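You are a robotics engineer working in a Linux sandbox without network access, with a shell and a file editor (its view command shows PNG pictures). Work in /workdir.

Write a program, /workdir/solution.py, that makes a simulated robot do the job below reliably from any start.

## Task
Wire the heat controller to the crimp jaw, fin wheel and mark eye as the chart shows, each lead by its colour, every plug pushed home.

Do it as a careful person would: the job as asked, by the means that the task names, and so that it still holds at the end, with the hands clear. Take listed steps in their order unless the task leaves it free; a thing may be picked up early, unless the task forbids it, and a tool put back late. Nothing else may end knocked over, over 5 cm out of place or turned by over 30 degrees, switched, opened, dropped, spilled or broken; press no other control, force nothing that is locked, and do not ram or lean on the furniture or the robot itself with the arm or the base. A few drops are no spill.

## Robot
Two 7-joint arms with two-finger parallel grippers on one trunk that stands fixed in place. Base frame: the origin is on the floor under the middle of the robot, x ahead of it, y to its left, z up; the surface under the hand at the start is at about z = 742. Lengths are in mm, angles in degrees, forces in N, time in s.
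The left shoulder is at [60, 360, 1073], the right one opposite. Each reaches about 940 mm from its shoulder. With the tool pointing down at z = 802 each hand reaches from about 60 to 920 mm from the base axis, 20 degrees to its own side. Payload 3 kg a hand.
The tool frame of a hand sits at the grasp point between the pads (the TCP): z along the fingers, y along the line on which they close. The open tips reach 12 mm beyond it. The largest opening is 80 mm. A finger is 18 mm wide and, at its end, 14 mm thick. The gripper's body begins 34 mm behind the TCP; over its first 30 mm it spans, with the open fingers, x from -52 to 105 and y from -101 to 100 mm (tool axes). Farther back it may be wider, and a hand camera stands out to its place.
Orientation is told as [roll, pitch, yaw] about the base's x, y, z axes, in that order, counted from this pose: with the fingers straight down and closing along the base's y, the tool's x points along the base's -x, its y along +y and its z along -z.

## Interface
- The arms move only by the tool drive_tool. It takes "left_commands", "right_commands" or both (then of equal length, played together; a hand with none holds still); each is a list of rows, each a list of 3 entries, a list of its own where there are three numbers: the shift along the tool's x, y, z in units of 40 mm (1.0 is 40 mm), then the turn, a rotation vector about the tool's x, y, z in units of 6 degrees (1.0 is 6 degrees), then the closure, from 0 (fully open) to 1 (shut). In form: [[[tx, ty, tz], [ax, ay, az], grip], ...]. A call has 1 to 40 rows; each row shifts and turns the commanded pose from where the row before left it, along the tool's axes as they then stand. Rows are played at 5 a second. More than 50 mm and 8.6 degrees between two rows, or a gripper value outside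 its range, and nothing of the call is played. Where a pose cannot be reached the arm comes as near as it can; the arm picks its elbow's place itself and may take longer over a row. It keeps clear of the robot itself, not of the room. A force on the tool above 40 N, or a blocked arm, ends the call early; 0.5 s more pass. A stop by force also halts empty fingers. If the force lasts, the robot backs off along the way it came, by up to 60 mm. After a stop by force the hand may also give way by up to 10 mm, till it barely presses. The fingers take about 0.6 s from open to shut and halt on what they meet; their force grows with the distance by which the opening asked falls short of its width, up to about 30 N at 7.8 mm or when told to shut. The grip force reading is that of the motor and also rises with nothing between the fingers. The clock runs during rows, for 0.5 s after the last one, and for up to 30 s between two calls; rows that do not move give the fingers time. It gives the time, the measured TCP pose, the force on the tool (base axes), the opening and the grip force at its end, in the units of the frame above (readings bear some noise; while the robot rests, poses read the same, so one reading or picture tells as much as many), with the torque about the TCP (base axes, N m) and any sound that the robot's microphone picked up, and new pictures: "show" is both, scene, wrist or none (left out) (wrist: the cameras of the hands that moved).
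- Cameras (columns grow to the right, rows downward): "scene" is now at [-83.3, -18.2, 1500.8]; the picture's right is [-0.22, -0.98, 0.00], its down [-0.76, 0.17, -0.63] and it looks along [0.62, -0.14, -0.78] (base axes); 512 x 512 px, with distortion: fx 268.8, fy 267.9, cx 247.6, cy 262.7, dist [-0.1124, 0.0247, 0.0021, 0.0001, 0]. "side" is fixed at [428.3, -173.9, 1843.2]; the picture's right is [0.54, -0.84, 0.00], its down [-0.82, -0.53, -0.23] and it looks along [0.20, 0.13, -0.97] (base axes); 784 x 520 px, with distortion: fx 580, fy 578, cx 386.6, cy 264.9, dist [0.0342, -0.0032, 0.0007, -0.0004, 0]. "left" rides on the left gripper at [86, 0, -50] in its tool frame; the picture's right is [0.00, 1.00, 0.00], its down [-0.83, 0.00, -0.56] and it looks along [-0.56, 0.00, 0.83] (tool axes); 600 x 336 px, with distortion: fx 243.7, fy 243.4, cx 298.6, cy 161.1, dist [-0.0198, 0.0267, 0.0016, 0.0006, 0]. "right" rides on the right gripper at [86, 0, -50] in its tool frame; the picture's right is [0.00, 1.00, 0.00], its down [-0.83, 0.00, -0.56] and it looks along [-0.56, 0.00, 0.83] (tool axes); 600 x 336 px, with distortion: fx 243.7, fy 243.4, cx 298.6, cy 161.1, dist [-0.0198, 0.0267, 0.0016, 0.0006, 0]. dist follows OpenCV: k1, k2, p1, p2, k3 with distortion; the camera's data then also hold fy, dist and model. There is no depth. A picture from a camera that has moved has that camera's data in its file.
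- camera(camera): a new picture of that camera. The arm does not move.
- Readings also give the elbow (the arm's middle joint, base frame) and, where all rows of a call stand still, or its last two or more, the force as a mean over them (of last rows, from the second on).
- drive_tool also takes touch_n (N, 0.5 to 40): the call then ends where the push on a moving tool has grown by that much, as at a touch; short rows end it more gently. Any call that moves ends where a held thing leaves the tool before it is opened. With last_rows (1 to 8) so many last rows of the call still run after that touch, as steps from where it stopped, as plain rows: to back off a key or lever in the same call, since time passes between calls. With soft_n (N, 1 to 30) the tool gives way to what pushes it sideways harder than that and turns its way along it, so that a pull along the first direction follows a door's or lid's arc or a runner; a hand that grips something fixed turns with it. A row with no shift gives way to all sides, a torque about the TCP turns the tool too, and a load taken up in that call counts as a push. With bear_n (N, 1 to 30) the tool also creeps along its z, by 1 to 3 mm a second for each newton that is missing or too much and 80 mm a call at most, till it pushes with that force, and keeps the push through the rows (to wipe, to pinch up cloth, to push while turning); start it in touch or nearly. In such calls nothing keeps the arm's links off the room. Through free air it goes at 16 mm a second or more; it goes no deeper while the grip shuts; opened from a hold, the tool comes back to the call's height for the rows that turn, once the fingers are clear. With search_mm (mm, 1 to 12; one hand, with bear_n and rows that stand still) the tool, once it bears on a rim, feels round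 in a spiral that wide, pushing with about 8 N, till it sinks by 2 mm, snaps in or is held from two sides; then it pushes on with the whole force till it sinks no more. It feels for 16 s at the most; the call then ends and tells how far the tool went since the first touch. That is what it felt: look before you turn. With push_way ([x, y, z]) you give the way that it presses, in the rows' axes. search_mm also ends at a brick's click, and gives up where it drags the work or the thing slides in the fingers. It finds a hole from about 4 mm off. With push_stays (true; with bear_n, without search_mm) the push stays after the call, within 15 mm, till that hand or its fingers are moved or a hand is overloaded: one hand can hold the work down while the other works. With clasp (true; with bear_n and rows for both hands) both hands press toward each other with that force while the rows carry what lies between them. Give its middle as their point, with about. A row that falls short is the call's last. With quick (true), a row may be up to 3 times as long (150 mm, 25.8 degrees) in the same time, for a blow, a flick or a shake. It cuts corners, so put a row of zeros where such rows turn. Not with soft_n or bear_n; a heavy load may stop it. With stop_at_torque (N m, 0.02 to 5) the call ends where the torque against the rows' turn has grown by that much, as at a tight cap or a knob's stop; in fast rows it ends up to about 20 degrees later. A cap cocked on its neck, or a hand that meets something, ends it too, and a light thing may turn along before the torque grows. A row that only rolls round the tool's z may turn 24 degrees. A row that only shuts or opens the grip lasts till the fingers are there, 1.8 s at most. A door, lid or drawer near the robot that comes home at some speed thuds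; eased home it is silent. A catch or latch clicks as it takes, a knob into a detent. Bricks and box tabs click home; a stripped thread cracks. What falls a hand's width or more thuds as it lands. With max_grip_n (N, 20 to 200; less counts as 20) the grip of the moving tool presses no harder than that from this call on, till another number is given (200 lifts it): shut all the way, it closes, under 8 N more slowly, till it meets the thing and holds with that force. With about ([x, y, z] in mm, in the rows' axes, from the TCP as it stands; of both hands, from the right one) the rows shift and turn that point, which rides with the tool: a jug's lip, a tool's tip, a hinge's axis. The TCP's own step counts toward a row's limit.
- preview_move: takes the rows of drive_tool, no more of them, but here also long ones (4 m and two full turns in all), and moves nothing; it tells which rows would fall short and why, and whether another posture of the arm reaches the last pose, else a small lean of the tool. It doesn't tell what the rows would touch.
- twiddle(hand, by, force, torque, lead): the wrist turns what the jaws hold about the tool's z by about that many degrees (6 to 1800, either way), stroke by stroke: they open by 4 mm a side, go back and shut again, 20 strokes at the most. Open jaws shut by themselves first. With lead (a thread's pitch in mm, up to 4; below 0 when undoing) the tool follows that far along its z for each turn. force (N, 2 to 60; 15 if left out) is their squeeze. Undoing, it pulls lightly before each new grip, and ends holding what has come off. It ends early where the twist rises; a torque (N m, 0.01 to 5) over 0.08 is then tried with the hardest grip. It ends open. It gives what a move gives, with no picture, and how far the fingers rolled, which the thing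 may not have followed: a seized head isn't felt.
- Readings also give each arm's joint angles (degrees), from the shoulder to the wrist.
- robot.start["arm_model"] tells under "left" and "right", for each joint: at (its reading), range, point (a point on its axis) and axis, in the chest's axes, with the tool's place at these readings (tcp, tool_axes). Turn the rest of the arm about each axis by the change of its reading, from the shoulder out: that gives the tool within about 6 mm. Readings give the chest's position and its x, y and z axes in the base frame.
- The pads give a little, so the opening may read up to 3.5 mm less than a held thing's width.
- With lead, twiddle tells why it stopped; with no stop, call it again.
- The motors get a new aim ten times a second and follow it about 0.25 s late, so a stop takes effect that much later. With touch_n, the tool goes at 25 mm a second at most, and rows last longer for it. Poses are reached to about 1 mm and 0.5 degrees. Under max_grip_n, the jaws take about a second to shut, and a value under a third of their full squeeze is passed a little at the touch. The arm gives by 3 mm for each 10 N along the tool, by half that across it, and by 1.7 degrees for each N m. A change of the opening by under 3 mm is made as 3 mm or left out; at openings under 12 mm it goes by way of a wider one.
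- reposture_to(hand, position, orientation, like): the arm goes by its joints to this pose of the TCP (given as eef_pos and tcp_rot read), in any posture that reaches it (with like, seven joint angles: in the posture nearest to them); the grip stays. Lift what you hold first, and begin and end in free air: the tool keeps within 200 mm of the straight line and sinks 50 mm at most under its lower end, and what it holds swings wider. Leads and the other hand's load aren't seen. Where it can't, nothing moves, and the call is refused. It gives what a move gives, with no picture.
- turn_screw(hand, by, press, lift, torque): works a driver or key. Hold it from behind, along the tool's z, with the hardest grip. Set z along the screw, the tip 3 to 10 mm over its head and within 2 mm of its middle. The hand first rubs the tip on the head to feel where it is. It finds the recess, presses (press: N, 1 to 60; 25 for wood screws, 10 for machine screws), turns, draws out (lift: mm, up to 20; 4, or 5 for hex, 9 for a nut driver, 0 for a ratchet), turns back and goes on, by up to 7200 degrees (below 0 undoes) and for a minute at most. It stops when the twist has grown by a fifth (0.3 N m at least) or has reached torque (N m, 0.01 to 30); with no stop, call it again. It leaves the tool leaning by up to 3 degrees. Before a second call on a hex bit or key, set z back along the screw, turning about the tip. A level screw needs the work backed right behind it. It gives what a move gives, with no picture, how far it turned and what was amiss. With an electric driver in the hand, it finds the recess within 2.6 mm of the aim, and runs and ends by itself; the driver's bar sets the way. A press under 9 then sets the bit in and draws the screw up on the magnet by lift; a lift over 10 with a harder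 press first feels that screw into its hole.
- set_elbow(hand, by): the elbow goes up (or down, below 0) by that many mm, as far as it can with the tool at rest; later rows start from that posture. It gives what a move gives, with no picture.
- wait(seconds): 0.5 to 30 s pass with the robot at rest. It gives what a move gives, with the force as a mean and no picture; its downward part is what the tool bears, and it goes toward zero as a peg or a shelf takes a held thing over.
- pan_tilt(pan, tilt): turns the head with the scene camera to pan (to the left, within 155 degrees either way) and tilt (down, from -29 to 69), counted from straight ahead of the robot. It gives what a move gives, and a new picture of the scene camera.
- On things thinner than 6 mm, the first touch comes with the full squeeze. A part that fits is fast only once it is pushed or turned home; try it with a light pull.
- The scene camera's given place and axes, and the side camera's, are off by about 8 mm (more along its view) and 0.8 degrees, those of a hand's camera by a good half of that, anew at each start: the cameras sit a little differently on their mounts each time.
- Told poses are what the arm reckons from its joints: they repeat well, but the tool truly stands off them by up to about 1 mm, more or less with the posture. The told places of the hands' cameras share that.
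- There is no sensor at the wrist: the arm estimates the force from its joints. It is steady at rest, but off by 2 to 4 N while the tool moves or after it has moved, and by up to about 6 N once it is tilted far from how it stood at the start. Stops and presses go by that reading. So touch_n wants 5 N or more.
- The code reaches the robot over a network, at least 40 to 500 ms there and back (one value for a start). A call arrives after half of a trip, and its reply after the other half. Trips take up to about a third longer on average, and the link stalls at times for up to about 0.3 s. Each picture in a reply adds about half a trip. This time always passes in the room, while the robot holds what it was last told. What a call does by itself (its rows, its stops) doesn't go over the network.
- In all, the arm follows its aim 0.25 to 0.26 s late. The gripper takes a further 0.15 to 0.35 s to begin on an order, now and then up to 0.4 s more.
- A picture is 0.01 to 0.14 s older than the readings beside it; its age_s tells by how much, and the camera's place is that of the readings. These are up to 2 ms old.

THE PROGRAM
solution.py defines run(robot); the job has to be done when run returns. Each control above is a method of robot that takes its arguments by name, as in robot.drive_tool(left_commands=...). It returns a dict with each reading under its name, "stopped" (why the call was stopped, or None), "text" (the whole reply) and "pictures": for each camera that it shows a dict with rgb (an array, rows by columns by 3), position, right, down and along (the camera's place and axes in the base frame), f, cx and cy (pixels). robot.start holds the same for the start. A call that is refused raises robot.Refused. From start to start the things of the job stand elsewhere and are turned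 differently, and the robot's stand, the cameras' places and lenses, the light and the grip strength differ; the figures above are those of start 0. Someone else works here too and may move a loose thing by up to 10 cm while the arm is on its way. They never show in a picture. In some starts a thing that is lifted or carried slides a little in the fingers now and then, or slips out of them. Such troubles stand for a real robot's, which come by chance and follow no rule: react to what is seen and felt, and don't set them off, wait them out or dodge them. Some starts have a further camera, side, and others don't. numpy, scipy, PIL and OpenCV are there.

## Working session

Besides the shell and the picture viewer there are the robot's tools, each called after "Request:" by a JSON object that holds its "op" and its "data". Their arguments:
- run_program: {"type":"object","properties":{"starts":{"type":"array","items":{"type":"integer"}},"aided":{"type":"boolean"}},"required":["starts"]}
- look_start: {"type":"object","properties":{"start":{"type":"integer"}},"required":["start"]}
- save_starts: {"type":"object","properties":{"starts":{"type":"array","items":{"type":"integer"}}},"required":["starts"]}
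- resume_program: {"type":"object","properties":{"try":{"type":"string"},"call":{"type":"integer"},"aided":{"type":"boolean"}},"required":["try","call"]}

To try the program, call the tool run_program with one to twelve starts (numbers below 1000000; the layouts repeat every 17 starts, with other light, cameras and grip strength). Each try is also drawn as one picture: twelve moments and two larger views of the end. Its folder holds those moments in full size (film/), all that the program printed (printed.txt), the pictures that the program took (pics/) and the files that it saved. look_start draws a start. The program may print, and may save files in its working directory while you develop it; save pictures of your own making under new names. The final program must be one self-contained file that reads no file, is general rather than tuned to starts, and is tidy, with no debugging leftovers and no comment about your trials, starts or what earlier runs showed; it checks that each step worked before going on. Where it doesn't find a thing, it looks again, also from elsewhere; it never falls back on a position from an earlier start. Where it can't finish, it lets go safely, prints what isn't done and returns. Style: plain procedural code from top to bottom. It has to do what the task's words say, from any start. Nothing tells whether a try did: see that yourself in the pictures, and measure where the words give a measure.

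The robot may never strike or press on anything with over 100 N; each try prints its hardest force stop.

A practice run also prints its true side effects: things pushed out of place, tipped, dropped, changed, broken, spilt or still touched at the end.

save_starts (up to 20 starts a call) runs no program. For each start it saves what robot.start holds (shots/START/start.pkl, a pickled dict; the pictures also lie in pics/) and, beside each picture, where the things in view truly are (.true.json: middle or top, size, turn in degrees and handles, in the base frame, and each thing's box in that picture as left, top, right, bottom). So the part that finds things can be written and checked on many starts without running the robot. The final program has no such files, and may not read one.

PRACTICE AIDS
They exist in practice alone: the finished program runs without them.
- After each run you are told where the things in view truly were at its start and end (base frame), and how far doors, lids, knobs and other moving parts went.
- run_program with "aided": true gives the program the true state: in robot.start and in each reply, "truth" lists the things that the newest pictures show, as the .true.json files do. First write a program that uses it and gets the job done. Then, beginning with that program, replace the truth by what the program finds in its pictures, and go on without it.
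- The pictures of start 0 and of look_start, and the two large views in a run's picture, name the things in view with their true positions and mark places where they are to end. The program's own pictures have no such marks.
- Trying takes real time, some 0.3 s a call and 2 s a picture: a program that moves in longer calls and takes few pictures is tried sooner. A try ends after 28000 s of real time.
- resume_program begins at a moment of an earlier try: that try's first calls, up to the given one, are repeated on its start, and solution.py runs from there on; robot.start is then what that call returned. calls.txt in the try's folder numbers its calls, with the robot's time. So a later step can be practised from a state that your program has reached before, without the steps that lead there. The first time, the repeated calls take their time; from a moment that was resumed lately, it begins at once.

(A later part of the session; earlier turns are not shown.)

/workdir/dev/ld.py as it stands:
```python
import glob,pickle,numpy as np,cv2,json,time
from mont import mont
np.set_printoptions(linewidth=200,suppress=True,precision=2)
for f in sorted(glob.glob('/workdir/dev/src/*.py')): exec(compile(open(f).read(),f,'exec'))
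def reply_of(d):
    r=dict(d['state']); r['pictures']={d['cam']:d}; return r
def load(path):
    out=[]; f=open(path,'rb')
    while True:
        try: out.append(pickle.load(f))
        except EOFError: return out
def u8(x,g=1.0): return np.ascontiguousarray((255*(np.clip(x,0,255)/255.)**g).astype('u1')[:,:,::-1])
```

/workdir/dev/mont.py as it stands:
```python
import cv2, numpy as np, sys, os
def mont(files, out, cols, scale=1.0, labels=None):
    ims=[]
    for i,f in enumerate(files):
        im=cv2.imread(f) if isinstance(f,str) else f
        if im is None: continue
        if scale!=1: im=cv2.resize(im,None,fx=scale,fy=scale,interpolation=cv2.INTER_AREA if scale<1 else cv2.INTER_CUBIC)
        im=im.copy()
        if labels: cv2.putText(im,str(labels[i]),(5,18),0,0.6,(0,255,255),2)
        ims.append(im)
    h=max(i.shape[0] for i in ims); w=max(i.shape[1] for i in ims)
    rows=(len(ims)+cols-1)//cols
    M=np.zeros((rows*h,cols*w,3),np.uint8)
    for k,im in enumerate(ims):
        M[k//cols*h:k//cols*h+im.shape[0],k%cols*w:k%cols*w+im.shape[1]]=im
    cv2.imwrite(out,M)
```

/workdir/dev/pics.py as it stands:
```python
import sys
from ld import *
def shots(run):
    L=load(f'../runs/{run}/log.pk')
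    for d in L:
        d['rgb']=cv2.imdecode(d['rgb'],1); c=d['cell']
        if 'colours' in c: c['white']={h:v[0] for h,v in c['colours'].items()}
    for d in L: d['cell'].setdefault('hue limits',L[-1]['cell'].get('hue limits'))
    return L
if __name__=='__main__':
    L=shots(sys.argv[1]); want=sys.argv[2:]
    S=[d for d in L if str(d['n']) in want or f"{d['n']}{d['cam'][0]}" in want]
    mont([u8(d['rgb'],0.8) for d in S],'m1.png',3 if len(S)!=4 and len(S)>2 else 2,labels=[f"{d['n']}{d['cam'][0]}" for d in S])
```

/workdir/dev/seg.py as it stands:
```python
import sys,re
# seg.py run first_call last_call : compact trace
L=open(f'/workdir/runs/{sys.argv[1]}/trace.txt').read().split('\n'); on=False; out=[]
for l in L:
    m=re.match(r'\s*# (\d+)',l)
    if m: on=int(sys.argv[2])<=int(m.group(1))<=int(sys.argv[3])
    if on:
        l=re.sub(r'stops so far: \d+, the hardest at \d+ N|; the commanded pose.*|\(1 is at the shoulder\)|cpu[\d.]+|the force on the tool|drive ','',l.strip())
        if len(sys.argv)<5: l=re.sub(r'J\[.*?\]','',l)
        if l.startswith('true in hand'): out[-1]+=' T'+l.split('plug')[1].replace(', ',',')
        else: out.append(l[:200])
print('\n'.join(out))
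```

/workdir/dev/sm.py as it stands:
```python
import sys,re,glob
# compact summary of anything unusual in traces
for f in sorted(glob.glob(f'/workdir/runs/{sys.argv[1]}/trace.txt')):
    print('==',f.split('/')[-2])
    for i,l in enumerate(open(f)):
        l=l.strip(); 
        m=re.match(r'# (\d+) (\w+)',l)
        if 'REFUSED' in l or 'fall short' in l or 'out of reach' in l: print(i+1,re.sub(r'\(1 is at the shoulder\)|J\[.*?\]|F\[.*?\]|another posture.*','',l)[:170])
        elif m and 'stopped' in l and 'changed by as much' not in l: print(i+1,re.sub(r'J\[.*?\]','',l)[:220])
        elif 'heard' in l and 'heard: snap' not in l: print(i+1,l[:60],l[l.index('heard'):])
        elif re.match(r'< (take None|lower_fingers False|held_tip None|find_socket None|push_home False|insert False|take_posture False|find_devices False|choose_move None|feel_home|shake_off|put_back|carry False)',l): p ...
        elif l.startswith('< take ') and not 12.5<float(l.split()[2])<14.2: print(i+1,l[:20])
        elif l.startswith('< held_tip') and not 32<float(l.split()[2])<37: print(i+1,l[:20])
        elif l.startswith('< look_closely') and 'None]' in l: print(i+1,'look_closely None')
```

View /workdir/dev/m1.png

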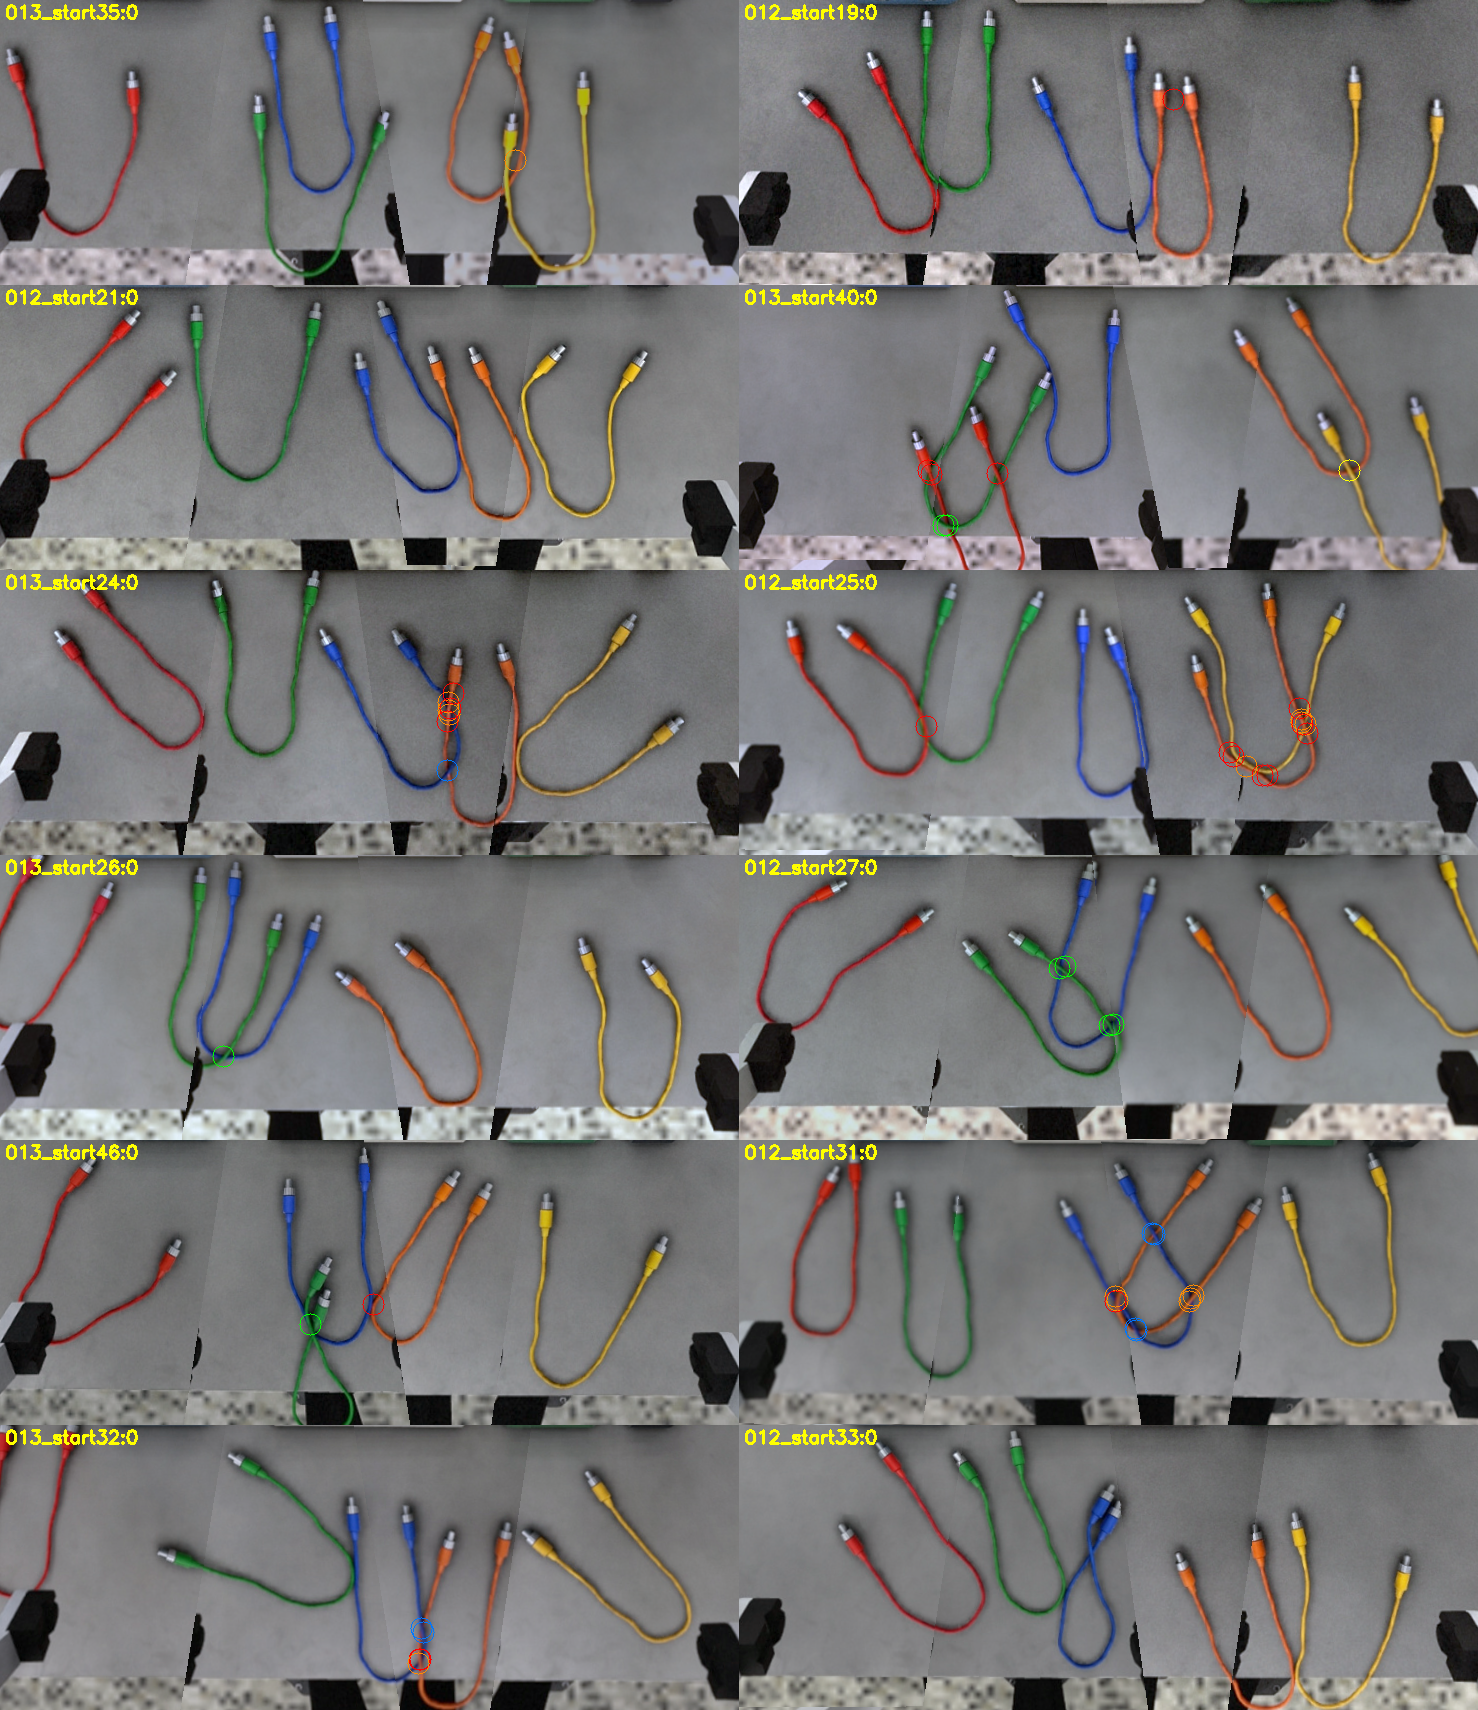

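```bash
cd /workdir/dev && python top.py 013_start24 0 1 2 3 4 5 6 7 8 9 10 11 12 13 14 15 16 17 18 19 20 24 25 26 && cp m1.png m2.png && python sm.py '013_start[24][46]' ; python sm.py 013_start35; python sm.py 013_start40; python top.py 013_start35 0 1 2 3 4 5 6 7 8 9 10 11 12 13 14 15 16 17 18 19 20
```

```text
30
== 013_start24
33 < take 3.40 cpu0.0
245 < take 3.10 cpu0.0
258 # 126 drive 334.7 l [693.7,110.9,957.1,-5.9,21.9] F[0.0,0.6, heard: thud
277 < take 3.60 cpu0.0
279 # 137 drive 358.1 r [601.7,-256.0,764.5,-14.3,35.1] F[-2.1,- heard: pop stopped in row 3 (right hand): the force on the tool changed by as much as was asked; the commanded pose now lies on the row's line, as far along as the tool got
281 < carry False cpu0.0
288 < put_back None cpu0.0
300 # 148 preview right hand would fall short: row 6, 7, 8, 9 (row 6: joint 2, 7 at its end ; short by 35.0 mm and 3.0 degrees; 
419 # 210 preview right hand would fall short: row 5, 6, 7, 8, 9, 10 (row 5: joint 2, 7 at its end ; short by 3.0 mm and 4.0 degrees; 
466 < take 2.90 cpu0.0
498 < take 3.40 cpu0.0
879 < take 2.30 cpu0.0
1093 < take 3.40 cpu0.0
1097 < carry False cpu0.0
1104 < put_back None cpu0.0
1127 < take 3.10 cpu0.0
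1131 < carry False cpu0.0
1138 < put_back None cpu0.0
1223 < push_home False cpu0.0
1247 < push_home False cpu0.0
1278 < push_home False cpu0.0
1304 < push_home False cpu0.0
1338 < push_home False cpu0.0
1362 < push_home False cpu0.0
1388 < push_home False cpu0.0
1412 < push_home False cpu0.0
1436 < push_home False cpu0.0
1460 < push_home False cpu0.0
== 013_start26
301 < take 3.60 cpu0.0
559 < take 3.10 cpu0.0
741 < push_home False cpu0.0
765 < push_home False cpu0.0
789 < push_home False cpu0.0
811 < push_home False cpu0.0
840 < push_home False cpu0.0
864 < push_home False cpu0.0
888 < push_home False cpu0.0
912 < push_home False cpu0.0
938 < push_home False cpu0.0
964 < push_home False cpu0.0
== 013_start46
559 # 255 preview left hand would fall short: row 5, 6, 7, 8, 9, 10, 11, 12, 13, 14, 15 (row 5: joint 2, 7 at its end ; short by 6.0 mm and 10.0 degrees; 
572 < take 14.20 cpu0.1
606 < take 14.40 cpu0.1
778 < push_home False cpu0.0
808 < push_home False cpu0.0
841 < push_home False cpu0.0
865 < push_home False cpu0.0
889 < push_home False cpu0.0
930 < push_home False cpu0.0
961 < push_home False cpu0.0
993 < push_home False cpu0.0
1019 < push_home False cpu0.0
1047 < push_home False cpu0.0
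== 013_start35
34 < take 3.40 cpu0.0
111 < push_home False cpu0.0
115 < feel_home False cpu0.0
118 < insert False cpu0.1
128 < put_back None cpu0.0
389 < take 3.40 cpu0.0
477 < take 3.40 cpu0.0
657 < take 3.40 cpu0.0
688 < take 3.40 cpu0.0
1018 < push_home False cpu0.0
1040 < push_home False cpu0.0
1066 < push_home False cpu0.0
1098 < push_home False cpu0.0
1124 < push_home False cpu0.0
1150 < push_home False cpu0.0
1176 < push_home False cpu0.0
1202 < push_home False cpu0.0
1228 < push_home False cpu0.0
1256 < push_home False cpu0.0
== 013_start40
34 < take 3.30 cpu0.0
735 < push_home False cpu0.0
759 < push_home False cpu0.0
785 < push_home False cpu0.0
815 < push_home False cpu0.0
841 < push_home False cpu0.0
865 < push_home False cpu0.0
893 < push_home False cpu0.0
919 < push_home False cpu0.0
945 < push_home False cpu0.0
973 < push_home False cpu0.0
22
```

View /workdir/dev/m2.png

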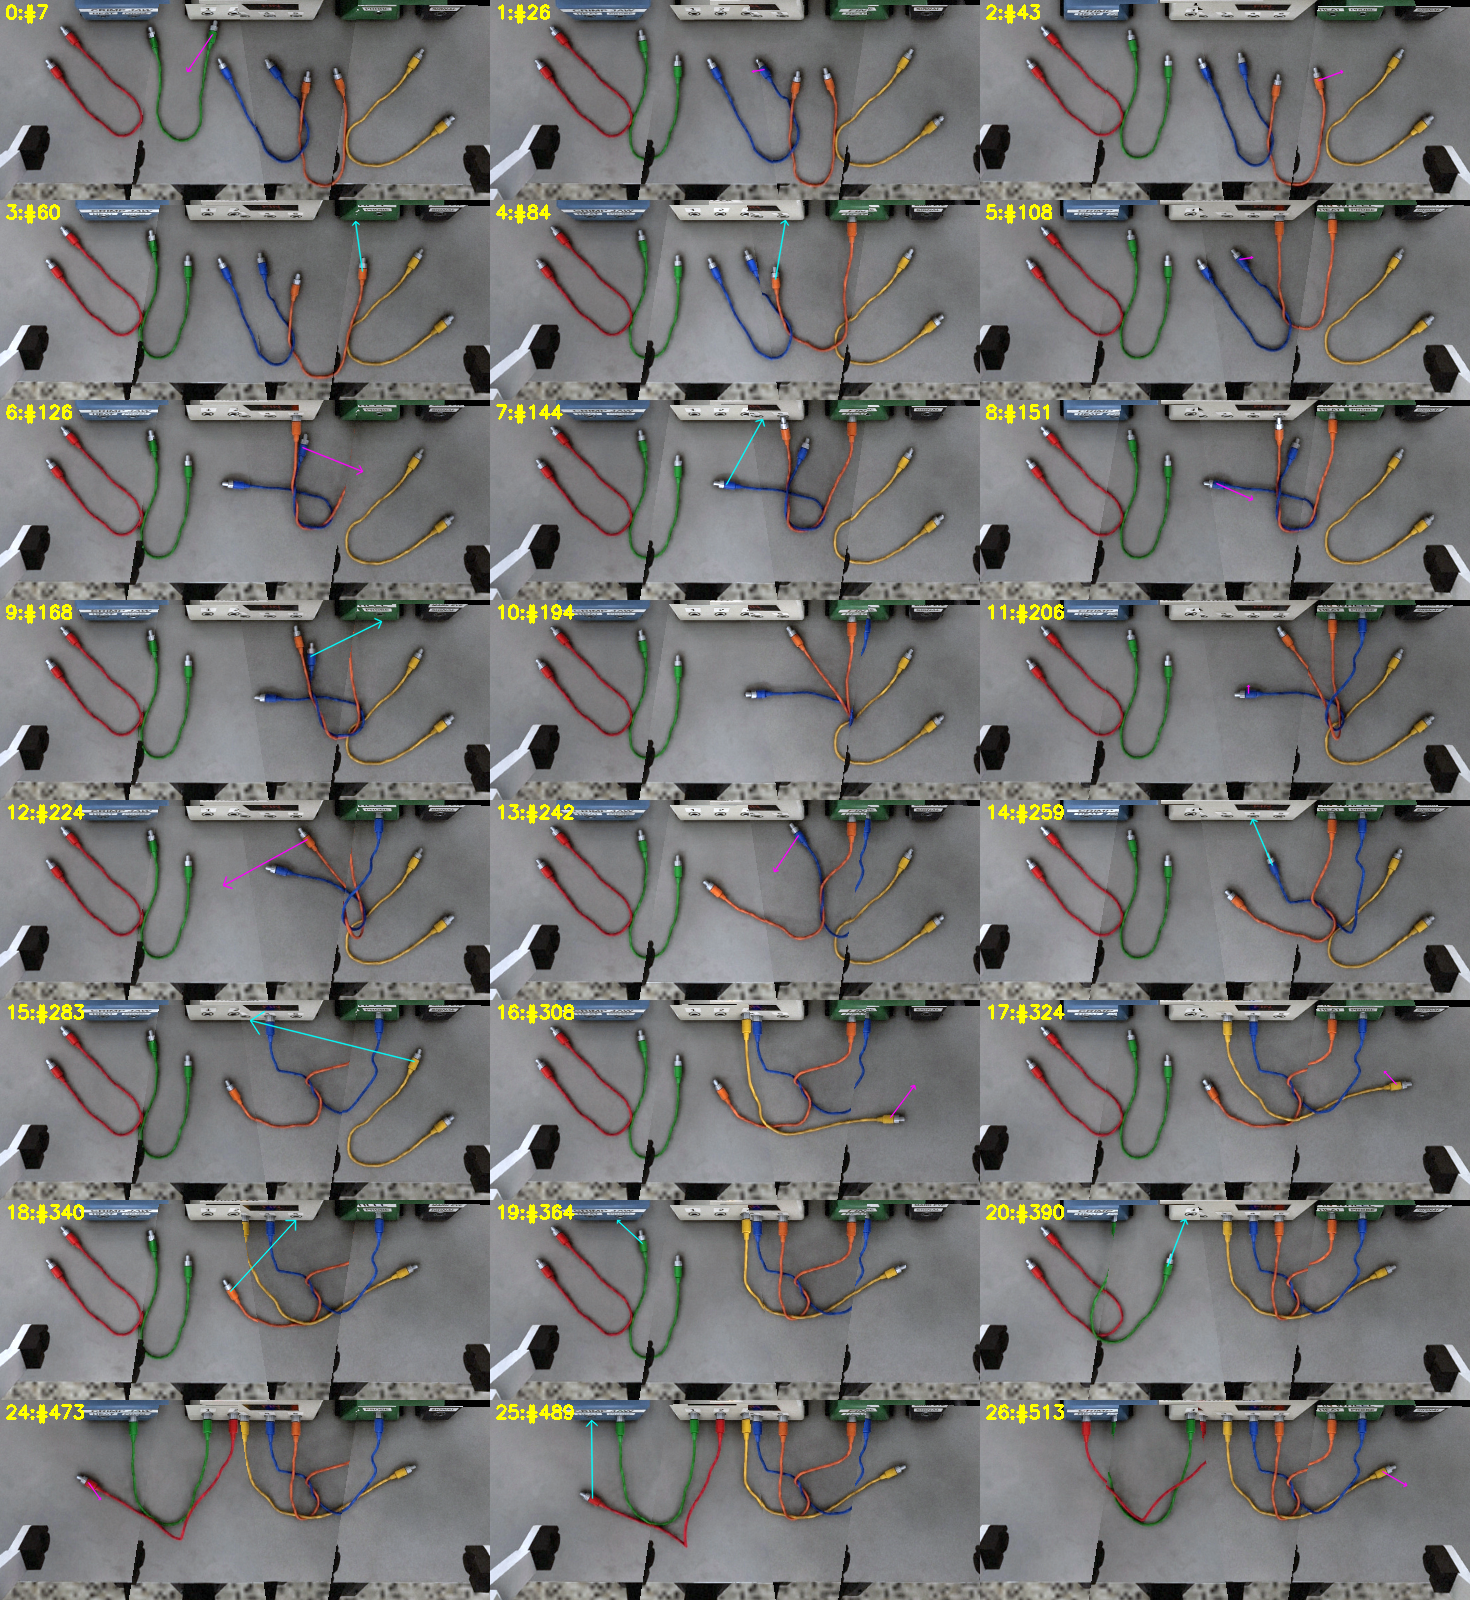

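View /workdir/dev/m1.png

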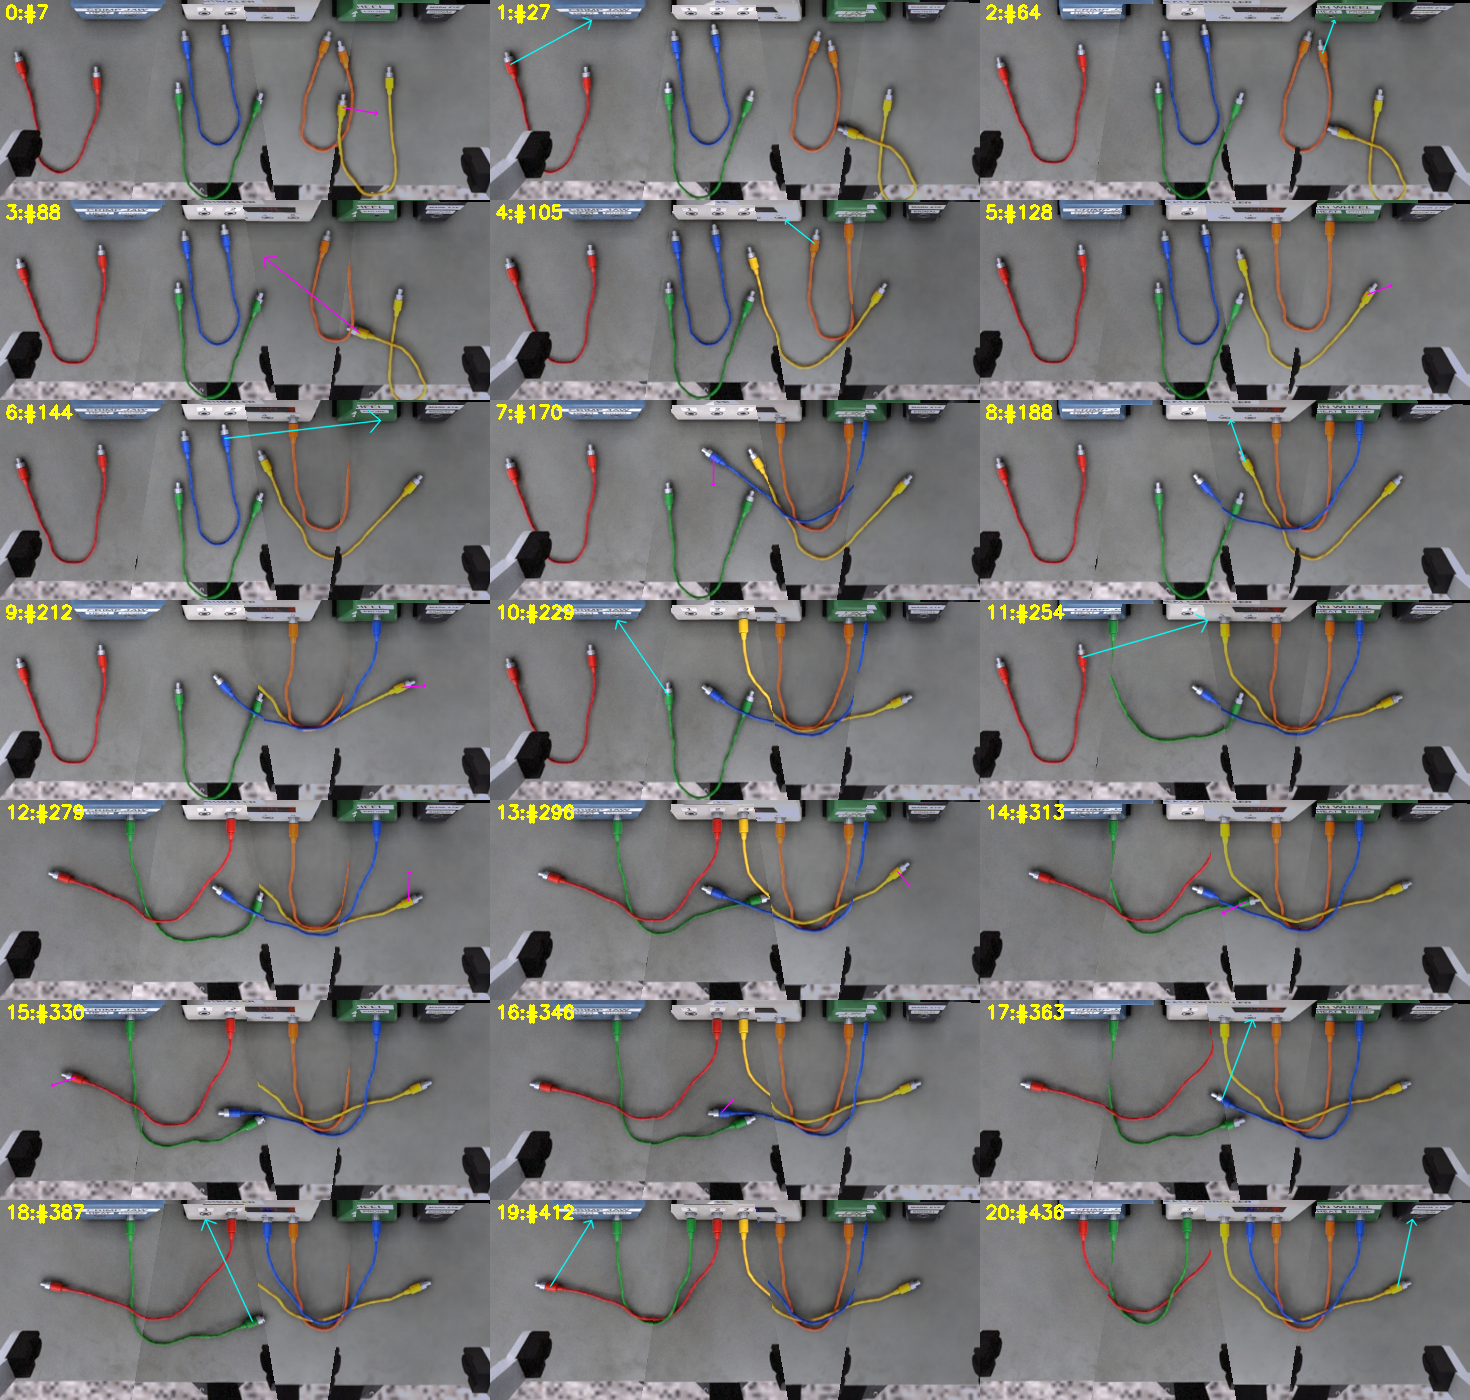

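```bash
cd /workdir/dev && python seg.py 013_start24 111 127; echo; python seg.py 013_start35 38 58; python pics.py 013_start24 111 113 125r 126r
```

```text
# 111 299.3 r [654.5,-207.8,865.9,-6.0,27.1] F[0.1,-0.7,-0.7] o79.8 
< look_closely [sight(g<693,-55,-6;1.25> g<751,12,9;1.18> b<695,-201,33;1.33> b<681,-129,28;1.32>),b<695,-201,33;1.33>] 
# 112 preview every row is in reach
> shift_plug  right b<695,-201,33;1.33> way(d50 c55 [652.7, -227.5, 754.9, 32.5, 20.0]->[648.0, -222.7, 754.9, -2.4, 20.0])
> take  right b<695,-201,33;1.33> [652.7, -227.5, 754.9, 32.5, 20.0] 15.00 {place:[652.7, -227.5, 747.4],yaw:32.55,distance:50.00}
# 113 303.4 r [653.6,-227.1,781.4,32.7,20.1] F[-0.5,0.1,-1.3] o15.1 
# 114 304.3 r [653.8,-227.5,772.2,32.7,20.1] F[0.0,-2.0,-1.1] o15.1 
> lower_fingers  right [652.7, -227.5, 754.9, 32.5, 20.0] True 4.50
# 115 306.6 r [653.4,-226.6,754.4,32.7,20.0] F[-1.0,-1.8,-1.0] o15.1  stopped in row 8 (right hand):  changed by as much as was asked
# 116 307.4 r [653.8,-227.8,754.7,32.6,19.8] F[0.3,-1.5,-2.7] o15.1 
< lower_fingers True 
# 117 308.6 r [653.4,-227.5,754.8,32.6,19.8] F[0.0,-1.6,-2.6] o3.1 
# 118 309.3 r [653.4,-227.5,754.7,32.6,19.8] F[-0.1,-1.6,-2.7] o3.1 
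< take 3.10 
> carry
# 119 316.9 r [648.9,-222.6,768.7,-2.3,20.1] F[-1.5,-0.2,-1.4] o3.1 
< carry True 
> lay_down  right 42.00
# 120 318.3 r [648.7,-223.5,755.7,-2.3,20.1] F[-1.3,0.0,-0.8] o3.1 
# 121 319.6 r [648.7,-223.5,755.7,-2.3,20.1] F[-1.2,0.1,-0.6] o42.1 
# 122 324.2 r [648.3,-223.1,850.0,-2.3,20.1] F[-1.4,-0.2,-3.2] o42.1 
< lay_down None 
< shift_plug True 
# 123 329.4 r [648.2,-223.4,955.8,-2.3,20.1] F[-0.1,-0.5,-1.8] o42.1 
# 124 330.1 r [656.8,-236.6,955.6,-5.9,22.0] F[0.3,-0.8,-1.4] o42.1 
# 125 set_e 331.1 r [656.7,-237.0,955.6,-6.0,22.0] F[0.4,-0.4,-2.0] o42.1 
# 126 334.7 l [693.7,110.9,957.1,-5.9,21.9] F[0.0,0.6,0.5] o80.1  r [652.3,-276.1,955.9,-5.9,22.0] F[0.8,-0.2,-1.4] o80.1  heard: thud
# 127 336.9 l [643.1,-73.2,956.0,-5.9,22.0] F[0.7,2.4,0.3] o80.1  r [601.6,-472.6,956.0,-5.9,22.0] F[-0.3,-0.9,-2.5] o80.1 
> choose_move
< choose_move [b<711,-288,-19;1.30>,[fin wheel,probe],{place:[651.1, -401.9, 747.4],yaw:-20.86}] 

# 38 126.1 l [735.9,229.2,788.3,-6.6,45.0] F[0.2,-1.0,-3.9] o13.3  T [7.1,-0.6,-12.3] yaw 1 tilt 98
< carry True 
> insert  left red [crimp jaw,heat] 787.50
> held_tip  left view red
< held_tip 33.50 
> find_socket  view [crimp jaw,heat] [810.2, 220.1, 778.5]
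< find_socket [810.9, 222.0, 778.5] 
# 39 128.8 l [772.5,226.1,787.6,-6.6,45.0] F[0.3,-1.6,-3.2] o13.3  T [6.5,-0.6,-12.6] yaw 1 tilt 98
> push_home  left [787.6, 225.0, 787.4, -6.7, 45.0] 8.00
# 40 130.5 l [778.5,225.8,788.1,-6.8,45.0] F[0.0,-3.0,-1.3] o13.3  T [6.5,0.0,-13.1] yaw -1 tilt 97
# 41 131.6 l [779.9,225.5,787.9,-6.8,44.8] F[-5.3,0.4,-1.5] o13.3  T [7.1,-0.3,-12.9] yaw -1 tilt 97
# 42 132.7 l [780.9,225.1,788.1,-6.8,44.7] F[-8.6,0.1,-0.8] o13.3  T [6.1,-0.6,-13.1] yaw -1 tilt 97
# 43 133.8 l [782.1,224.7,788.5,-6.8,44.7] F[-13.6,2.1,2.0] o13.3  T [6.9,-0.1,-13.5] yaw 0 tilt 97
# 44 134.9 l [782.3,224.6,788.4,-6.8,44.4] F[-22.3,3.6,2.3] o13.3  T [6.7,-0.2,-13.4] yaw 0 tilt 97
# 45 135.9 l [783.0,224.4,788.3,-6.8,44.3] F[-23.0,4.0,1.9] o13.3  T [6.0,-0.3,-13.3] yaw 0 tilt 97
# 46 136.8 l [785.3,224.0,788.9,-6.8,44.3] F[-23.1,4.4,1.0] o13.3  T [3.7,-0.4,-12.9] yaw 1 tilt 96
# 47 137.7 l [786.9,223.7,789.2,-6.8,44.3] F[-24.1,2.8,1.4] o13.3  T [2.0,-0.5,-13.2] yaw 1 tilt 97
# 48 138.6 l [788.2,223.5,789.3,-6.7,44.3] F[-24.1,2.4,1.0] o13.3  T [0.7,-0.6,-13.3] yaw 1 tilt 96
# 49 139.5 l [789.6,223.5,789.6,-6.7,44.3] F[-24.5,1.9,1.3] o13.3  T [-0.7,-0.4,-13.6] yaw 1 tilt 96
# 50 140.4 l [791.4,223.2,789.8,-6.7,44.3] F[-25.6,1.1,2.6] o13.3  T [-2.5,-0.5,-13.8] yaw 1 tilt 96
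# 51 141.3 l [791.9,223.1,789.8,-6.8,44.3] F[-25.6,1.8,2.7] o13.3  T [-3.0,-0.5,-13.8] yaw 1 tilt 96
# 52 142.2 l [793.3,222.8,789.7,-6.8,44.3] F[-25.2,2.5,4.1] o13.3  T [-4.4,-0.7,-13.7] yaw 1 tilt 96
# 53 143.1 l [796.1,222.4,790.4,-6.8,44.5] F[-18.7,3.0,3.3] o13.7  T [-5.1,0.0,-13.4] yaw 1 tilt 94
# 54 144.2 l [796.0,222.4,790.3,-6.8,44.9] F[-2.2,-1.9,2.0] o13.3  T [-5.0,-0.0,-13.3] yaw 1 tilt 94
< push_home False 
> feel_home  left [787.6, 225.0, 787.4, -6.7, 45.0]
# 55 161.6 l [796.2,223.3,791.3,-6.8,44.9] F[-9.5,1.1,-0.7] o13.3  the left tool went since the first touch: [0.2, 0.6, 1.0] T [-5.2,-0.1,-13.3] yaw 0 tilt 91
< feel_home False 
# 56 164.7 l [739.4,229.5,788.2,-6.4,45.0] F[-0.2,-0.8,-1.9] o13.3  T [-5.4,0.1,-13.2] yaw 0 tilt 91
< insert False 
> put_back  left [734.3, 389.1, 749.9, 10.4, 45.0] 26.00
# 57 173.7 l [734.1,389.4,834.9,10.1,45.1] F[-1.2,-1.2,-3.7] o13.3  T [-6.1,-0.7,-13.9] yaw 0 tilt 92
> lay_down  left 26.00
# 58 179.2 l [735.3,389.3,754.2,10.1,45.1] F[1.5,-1.6,-3.1] o13.3  stopped in row 22 (left hand):  changed by as much as was asked T [-6.4,0.2,-13.2] yaw 0 tilt 90
```

View /workdir/dev/m1.png

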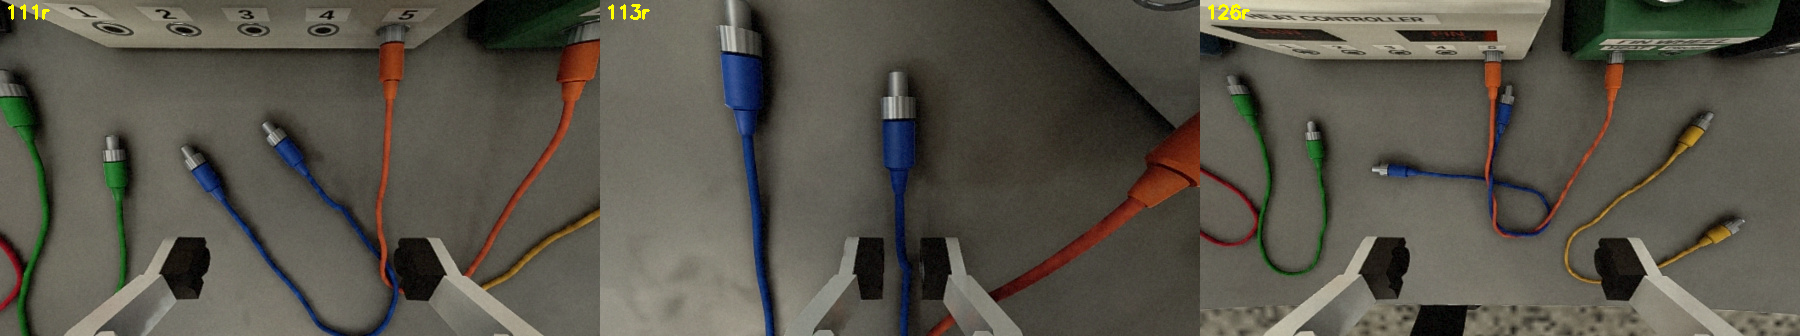

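```bash
cd /workdir/dev && cat > fs.py <<'E'
import sys,re,glob,numpy as np
for f in sorted(glob.glob(f'/workdir/runs/{sys.argv[1]}/trace.txt')):
    on=False; R=[]; P=[]
    for l in open(f):
        m=re.search(r' [lr] \[(.*?)\] F\[(.*?)\]',l)
        if '> push_home' in l: on=True; F=[]; base=last; X=[]; again=l.strip().endswith('-2.50'); home=float(re.search(r'\[([\d.]+)',l).group(1))
        elif '< push_home' in l:
            on=False
            if again: P.append(f'{max(F):.0f}/{X[-1]-home:.1f}')
            else: R.append(f"{max(F[:-2] or [0]):.0f}|{F[-2] if len(F)>1 else F[-1]:.0f}"+('' if 'True' in l else '!'))
        elif m:
            last=float(m.group(2).split(',')[0])
            if on: F.append(base-last); X.append(float(m.group(1).split(',')[0]))
    print(f.split('/')[-2],' '.join(R),' again:',' '.join(P))
E
python fs.py '01[23]_*'; sed -n 118,126p ../runs/013_start24/calls.txt | cut -c1-150; cat > ../solution.py <<'E'
import numpy as np
def run(robot):
    z=[0,0,0]
    r=robot.drive_tool(right_commands=[[z,z,1-42/80]],show='both')
    r=robot.drive_tool(right_commands=[[[-0.085,0,-0.235],z,1-42/80]]*5,show='both')
    print(r['right_eef_pos'],r.get('heard'))
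    r=robot.drive_tool(right_commands=[[z,z,0]]*4,show='both')
    print(r['right_eef_pos'],r.get('heard'))
E
```

```text
012_start19 0|6! 8|10 10|14 14|18 0|2! 10|9 6|8 17|19 13|16 28|19! 14|16  again: 
012_start21 15|14 5|10 12|15 15|18 14|18 11|16 11|13 20|25 5|9 16|16  again: 
012_start23 16|19 10|9 13|17 0|5! 6|10 6|9 0|5! 6|9 8|10 11|12  again: 
012_start24 11|15 8|10 24|27! 11|13 13|14 5|8 15|19 13|16 16|17 0|12! 8|12  again: 
012_start25 15|16 6|10 13|12 12|12 20|19 14|16 16|19 14|20 9|13 6|11  again: 
012_start26 18|16 16|19 17|19 14|16 16|19 10|11 21|29! 19|24! 4|7 8|10 14|18 0|10! 0|8! 0|10! 0|9! 0|9!  again: 
012_start27 15|19 7|8 13|15 11|12 9|10 8|11 5|8 6|8 6|9 16|22  again: 
012_start31 14|16 9|14 8|12 18|16 14|18 10|12 11|16 10|15 6|9 24|28!  again: 
012_start32 9|9 14|13 14|15 7|9 8|9 15|21 12|13 18|18 17|20 8|9  again: 
012_start33 12|15 13|17 8|12 16|22 13|17 10|10 15|16 12|13 9|12 8|12  again: 
013_start24 11|10 8|12 19|19 14|17 14|15 10|10 16|18 13|13 12|15 18|18 17|15  again: 31/1.1 30/0.3 30/1.5 29/2.5 29/6.7 30/0.8 34/0.5 34/0.6 32/-1.1 30/0.6
013_start26 16|17 23|17 20|18 19|18 11|9 12|12 12|10 15|18 18|15 9|8  again: 28/0.3 28/0.5 29/-0.2 27/0.0 31/0.9 31/0.5 30/0.9 30/1.6 32/1.5 31/1.5
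013_start32 15|13 9|10 16|17 9|10 17|15 7|7 15|15 16|14  again: 
013_start35 26|19! 16|15 10|11 20|17 17|16 14|15 13|14 12|16 15|12 6|9 20|15  again: 31/1.2 29/1.5 28/3.5 31/0.1 32/0.4 32/1.4 30/1.4 30/-0.3 32/1.0 32/1.3
013_start40 18|17 12|9 13|12 12|10 16|18 8|10 15|15 8|9 11|13 12|14  again: 28/1.6 29/0.2 28/0.9 31/1.1 32/-0.1 31/-0.4 33/0.3 30/0.9 31/0.8 31/1.9
013_start46 19|18 9|11 15|16 16|15 15|19 9|9 16|15 12|8 12|11 13|14  again: 31/2.8 28/8.1 31/3.0 30/2.3 29/2.8 29/7.9 30/0.4 29/2.9 30/1.0 30/1.5
118 309.3 s drive_tool
119 316.9 s drive_tool
120 318.3 s drive_tool
121 319.6 s drive_tool
122 324.2 s drive_tool
123 329.4 s drive_tool
124 330.1 s drive_tool
125 331.1 s set_elbow
126 334.7 s drive_tool
```

Request:
{"op": "resume_program", "data": {"try": "013_start24", "call": 122}}

```text
start 24: the program ran to its end; ended at 329 s after 3 calls; force stops 0; side effects: loom blue lead is still touched; picture: runs/014_start24/film.png
truly, at the start (base frame, mm): green lead middle [633.0, -34.0, 743.0]; green plug middle [756.0, 10.0, 747.0], turned -78.0 degrees; green plug middle [754.0, -109.0, 747.0], turned -109.0 degrees; red lead middle [649.0, 116.0, 743.0]; red plug middle [717.0, 210.0, 747.0], turned -59.0 degrees; red plug middle [780.0, 173.0, 747.0], turned -54.0 degrees; yellow lead middle [525.0, -426.0, 743.0]; yellow plug middle [661.0, -506.0, 747.0], turned -129.0 degrees; yellow plug middle [528.0, -547.0, 747.0], turned -145.0 degrees; blue lead middle [566.0, -219.0, 746.0]; blue plug middle [681.0, -126.0, 747.0], turned -67.0 degrees; blue plug middle [672.0, -225.0, 749.0], turned -58.0 degrees; orange lead middle [513.0, -307.0, 743.0]; orange plug middle [637.0, -285.0, 747.0], turned -105.0 degrees; orange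 plug middle [637.0, -350.0, 747.0], turned -78.0 degrees
truly, at the end (base frame, mm): green lead middle [601.0, 7.0, 743.0]; green plug middle [750.0, 12.0, 747.0], turned -85.0 degrees; green plug middle [692.0, -53.0, 747.0], turned -95.0 degrees; red lead middle [649.0, 116.0, 743.0]; red plug middle [717.0, 210.0, 747.0], turned -59.0 degrees; red plug middle [780.0, 173.0, 747.0], turned -54.0 degrees; yellow lead middle [526.0, -425.0, 743.0]; yellow plug middle [661.0, -506.0, 747.0], turned -129.0 degrees; yellow plug middle [528.0, -548.0, 747.0], turned -147.0 degrees; blue lead middle [578.0, -241.0, 791.0]; blue plug middle [676.0, -124.0, 747.0], turned -53.0 degrees; blue plug middle [649.0, -252.0, 854.0], turned -73.0 degrees; orange lead middle [625.0, -316.0, 789.0]; orange plug middle [750.0, -278.0, 785.0], turned -96.0 degrees; orange plug middle [736.0, -396.0, 784.0], turned -96.0 degrees
[615.7, -222.1, 888.5] None
[616.0, -221.9, 888.3] None
```

```bash
cd /workdir/dev && ls ../runs/014_start24/pics | tail -12; python -c "
from ld import *
import glob
F=sorted(glob.glob('../runs/014_start24/pics/*right.png'))[-3:]+sorted(glob.glob('../runs/014_start24/pics/*scene.png'))[-1:]
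from PIL import Image
I=[u8(np.array(Image.open(f).convert('RGB')),0.6) for f in F]; I[-1]=cv2.resize(I[-1][150:318,150:450],(600,336))
mont(I,'m1.png',2)"
```

```text
155_right.json
155_right.png
155_scene.json
155_scene.png
156_right.json
156_right.png
156_scene.json
156_scene.png
157_right.json
157_right.png
157_scene.json
157_scene.png
```

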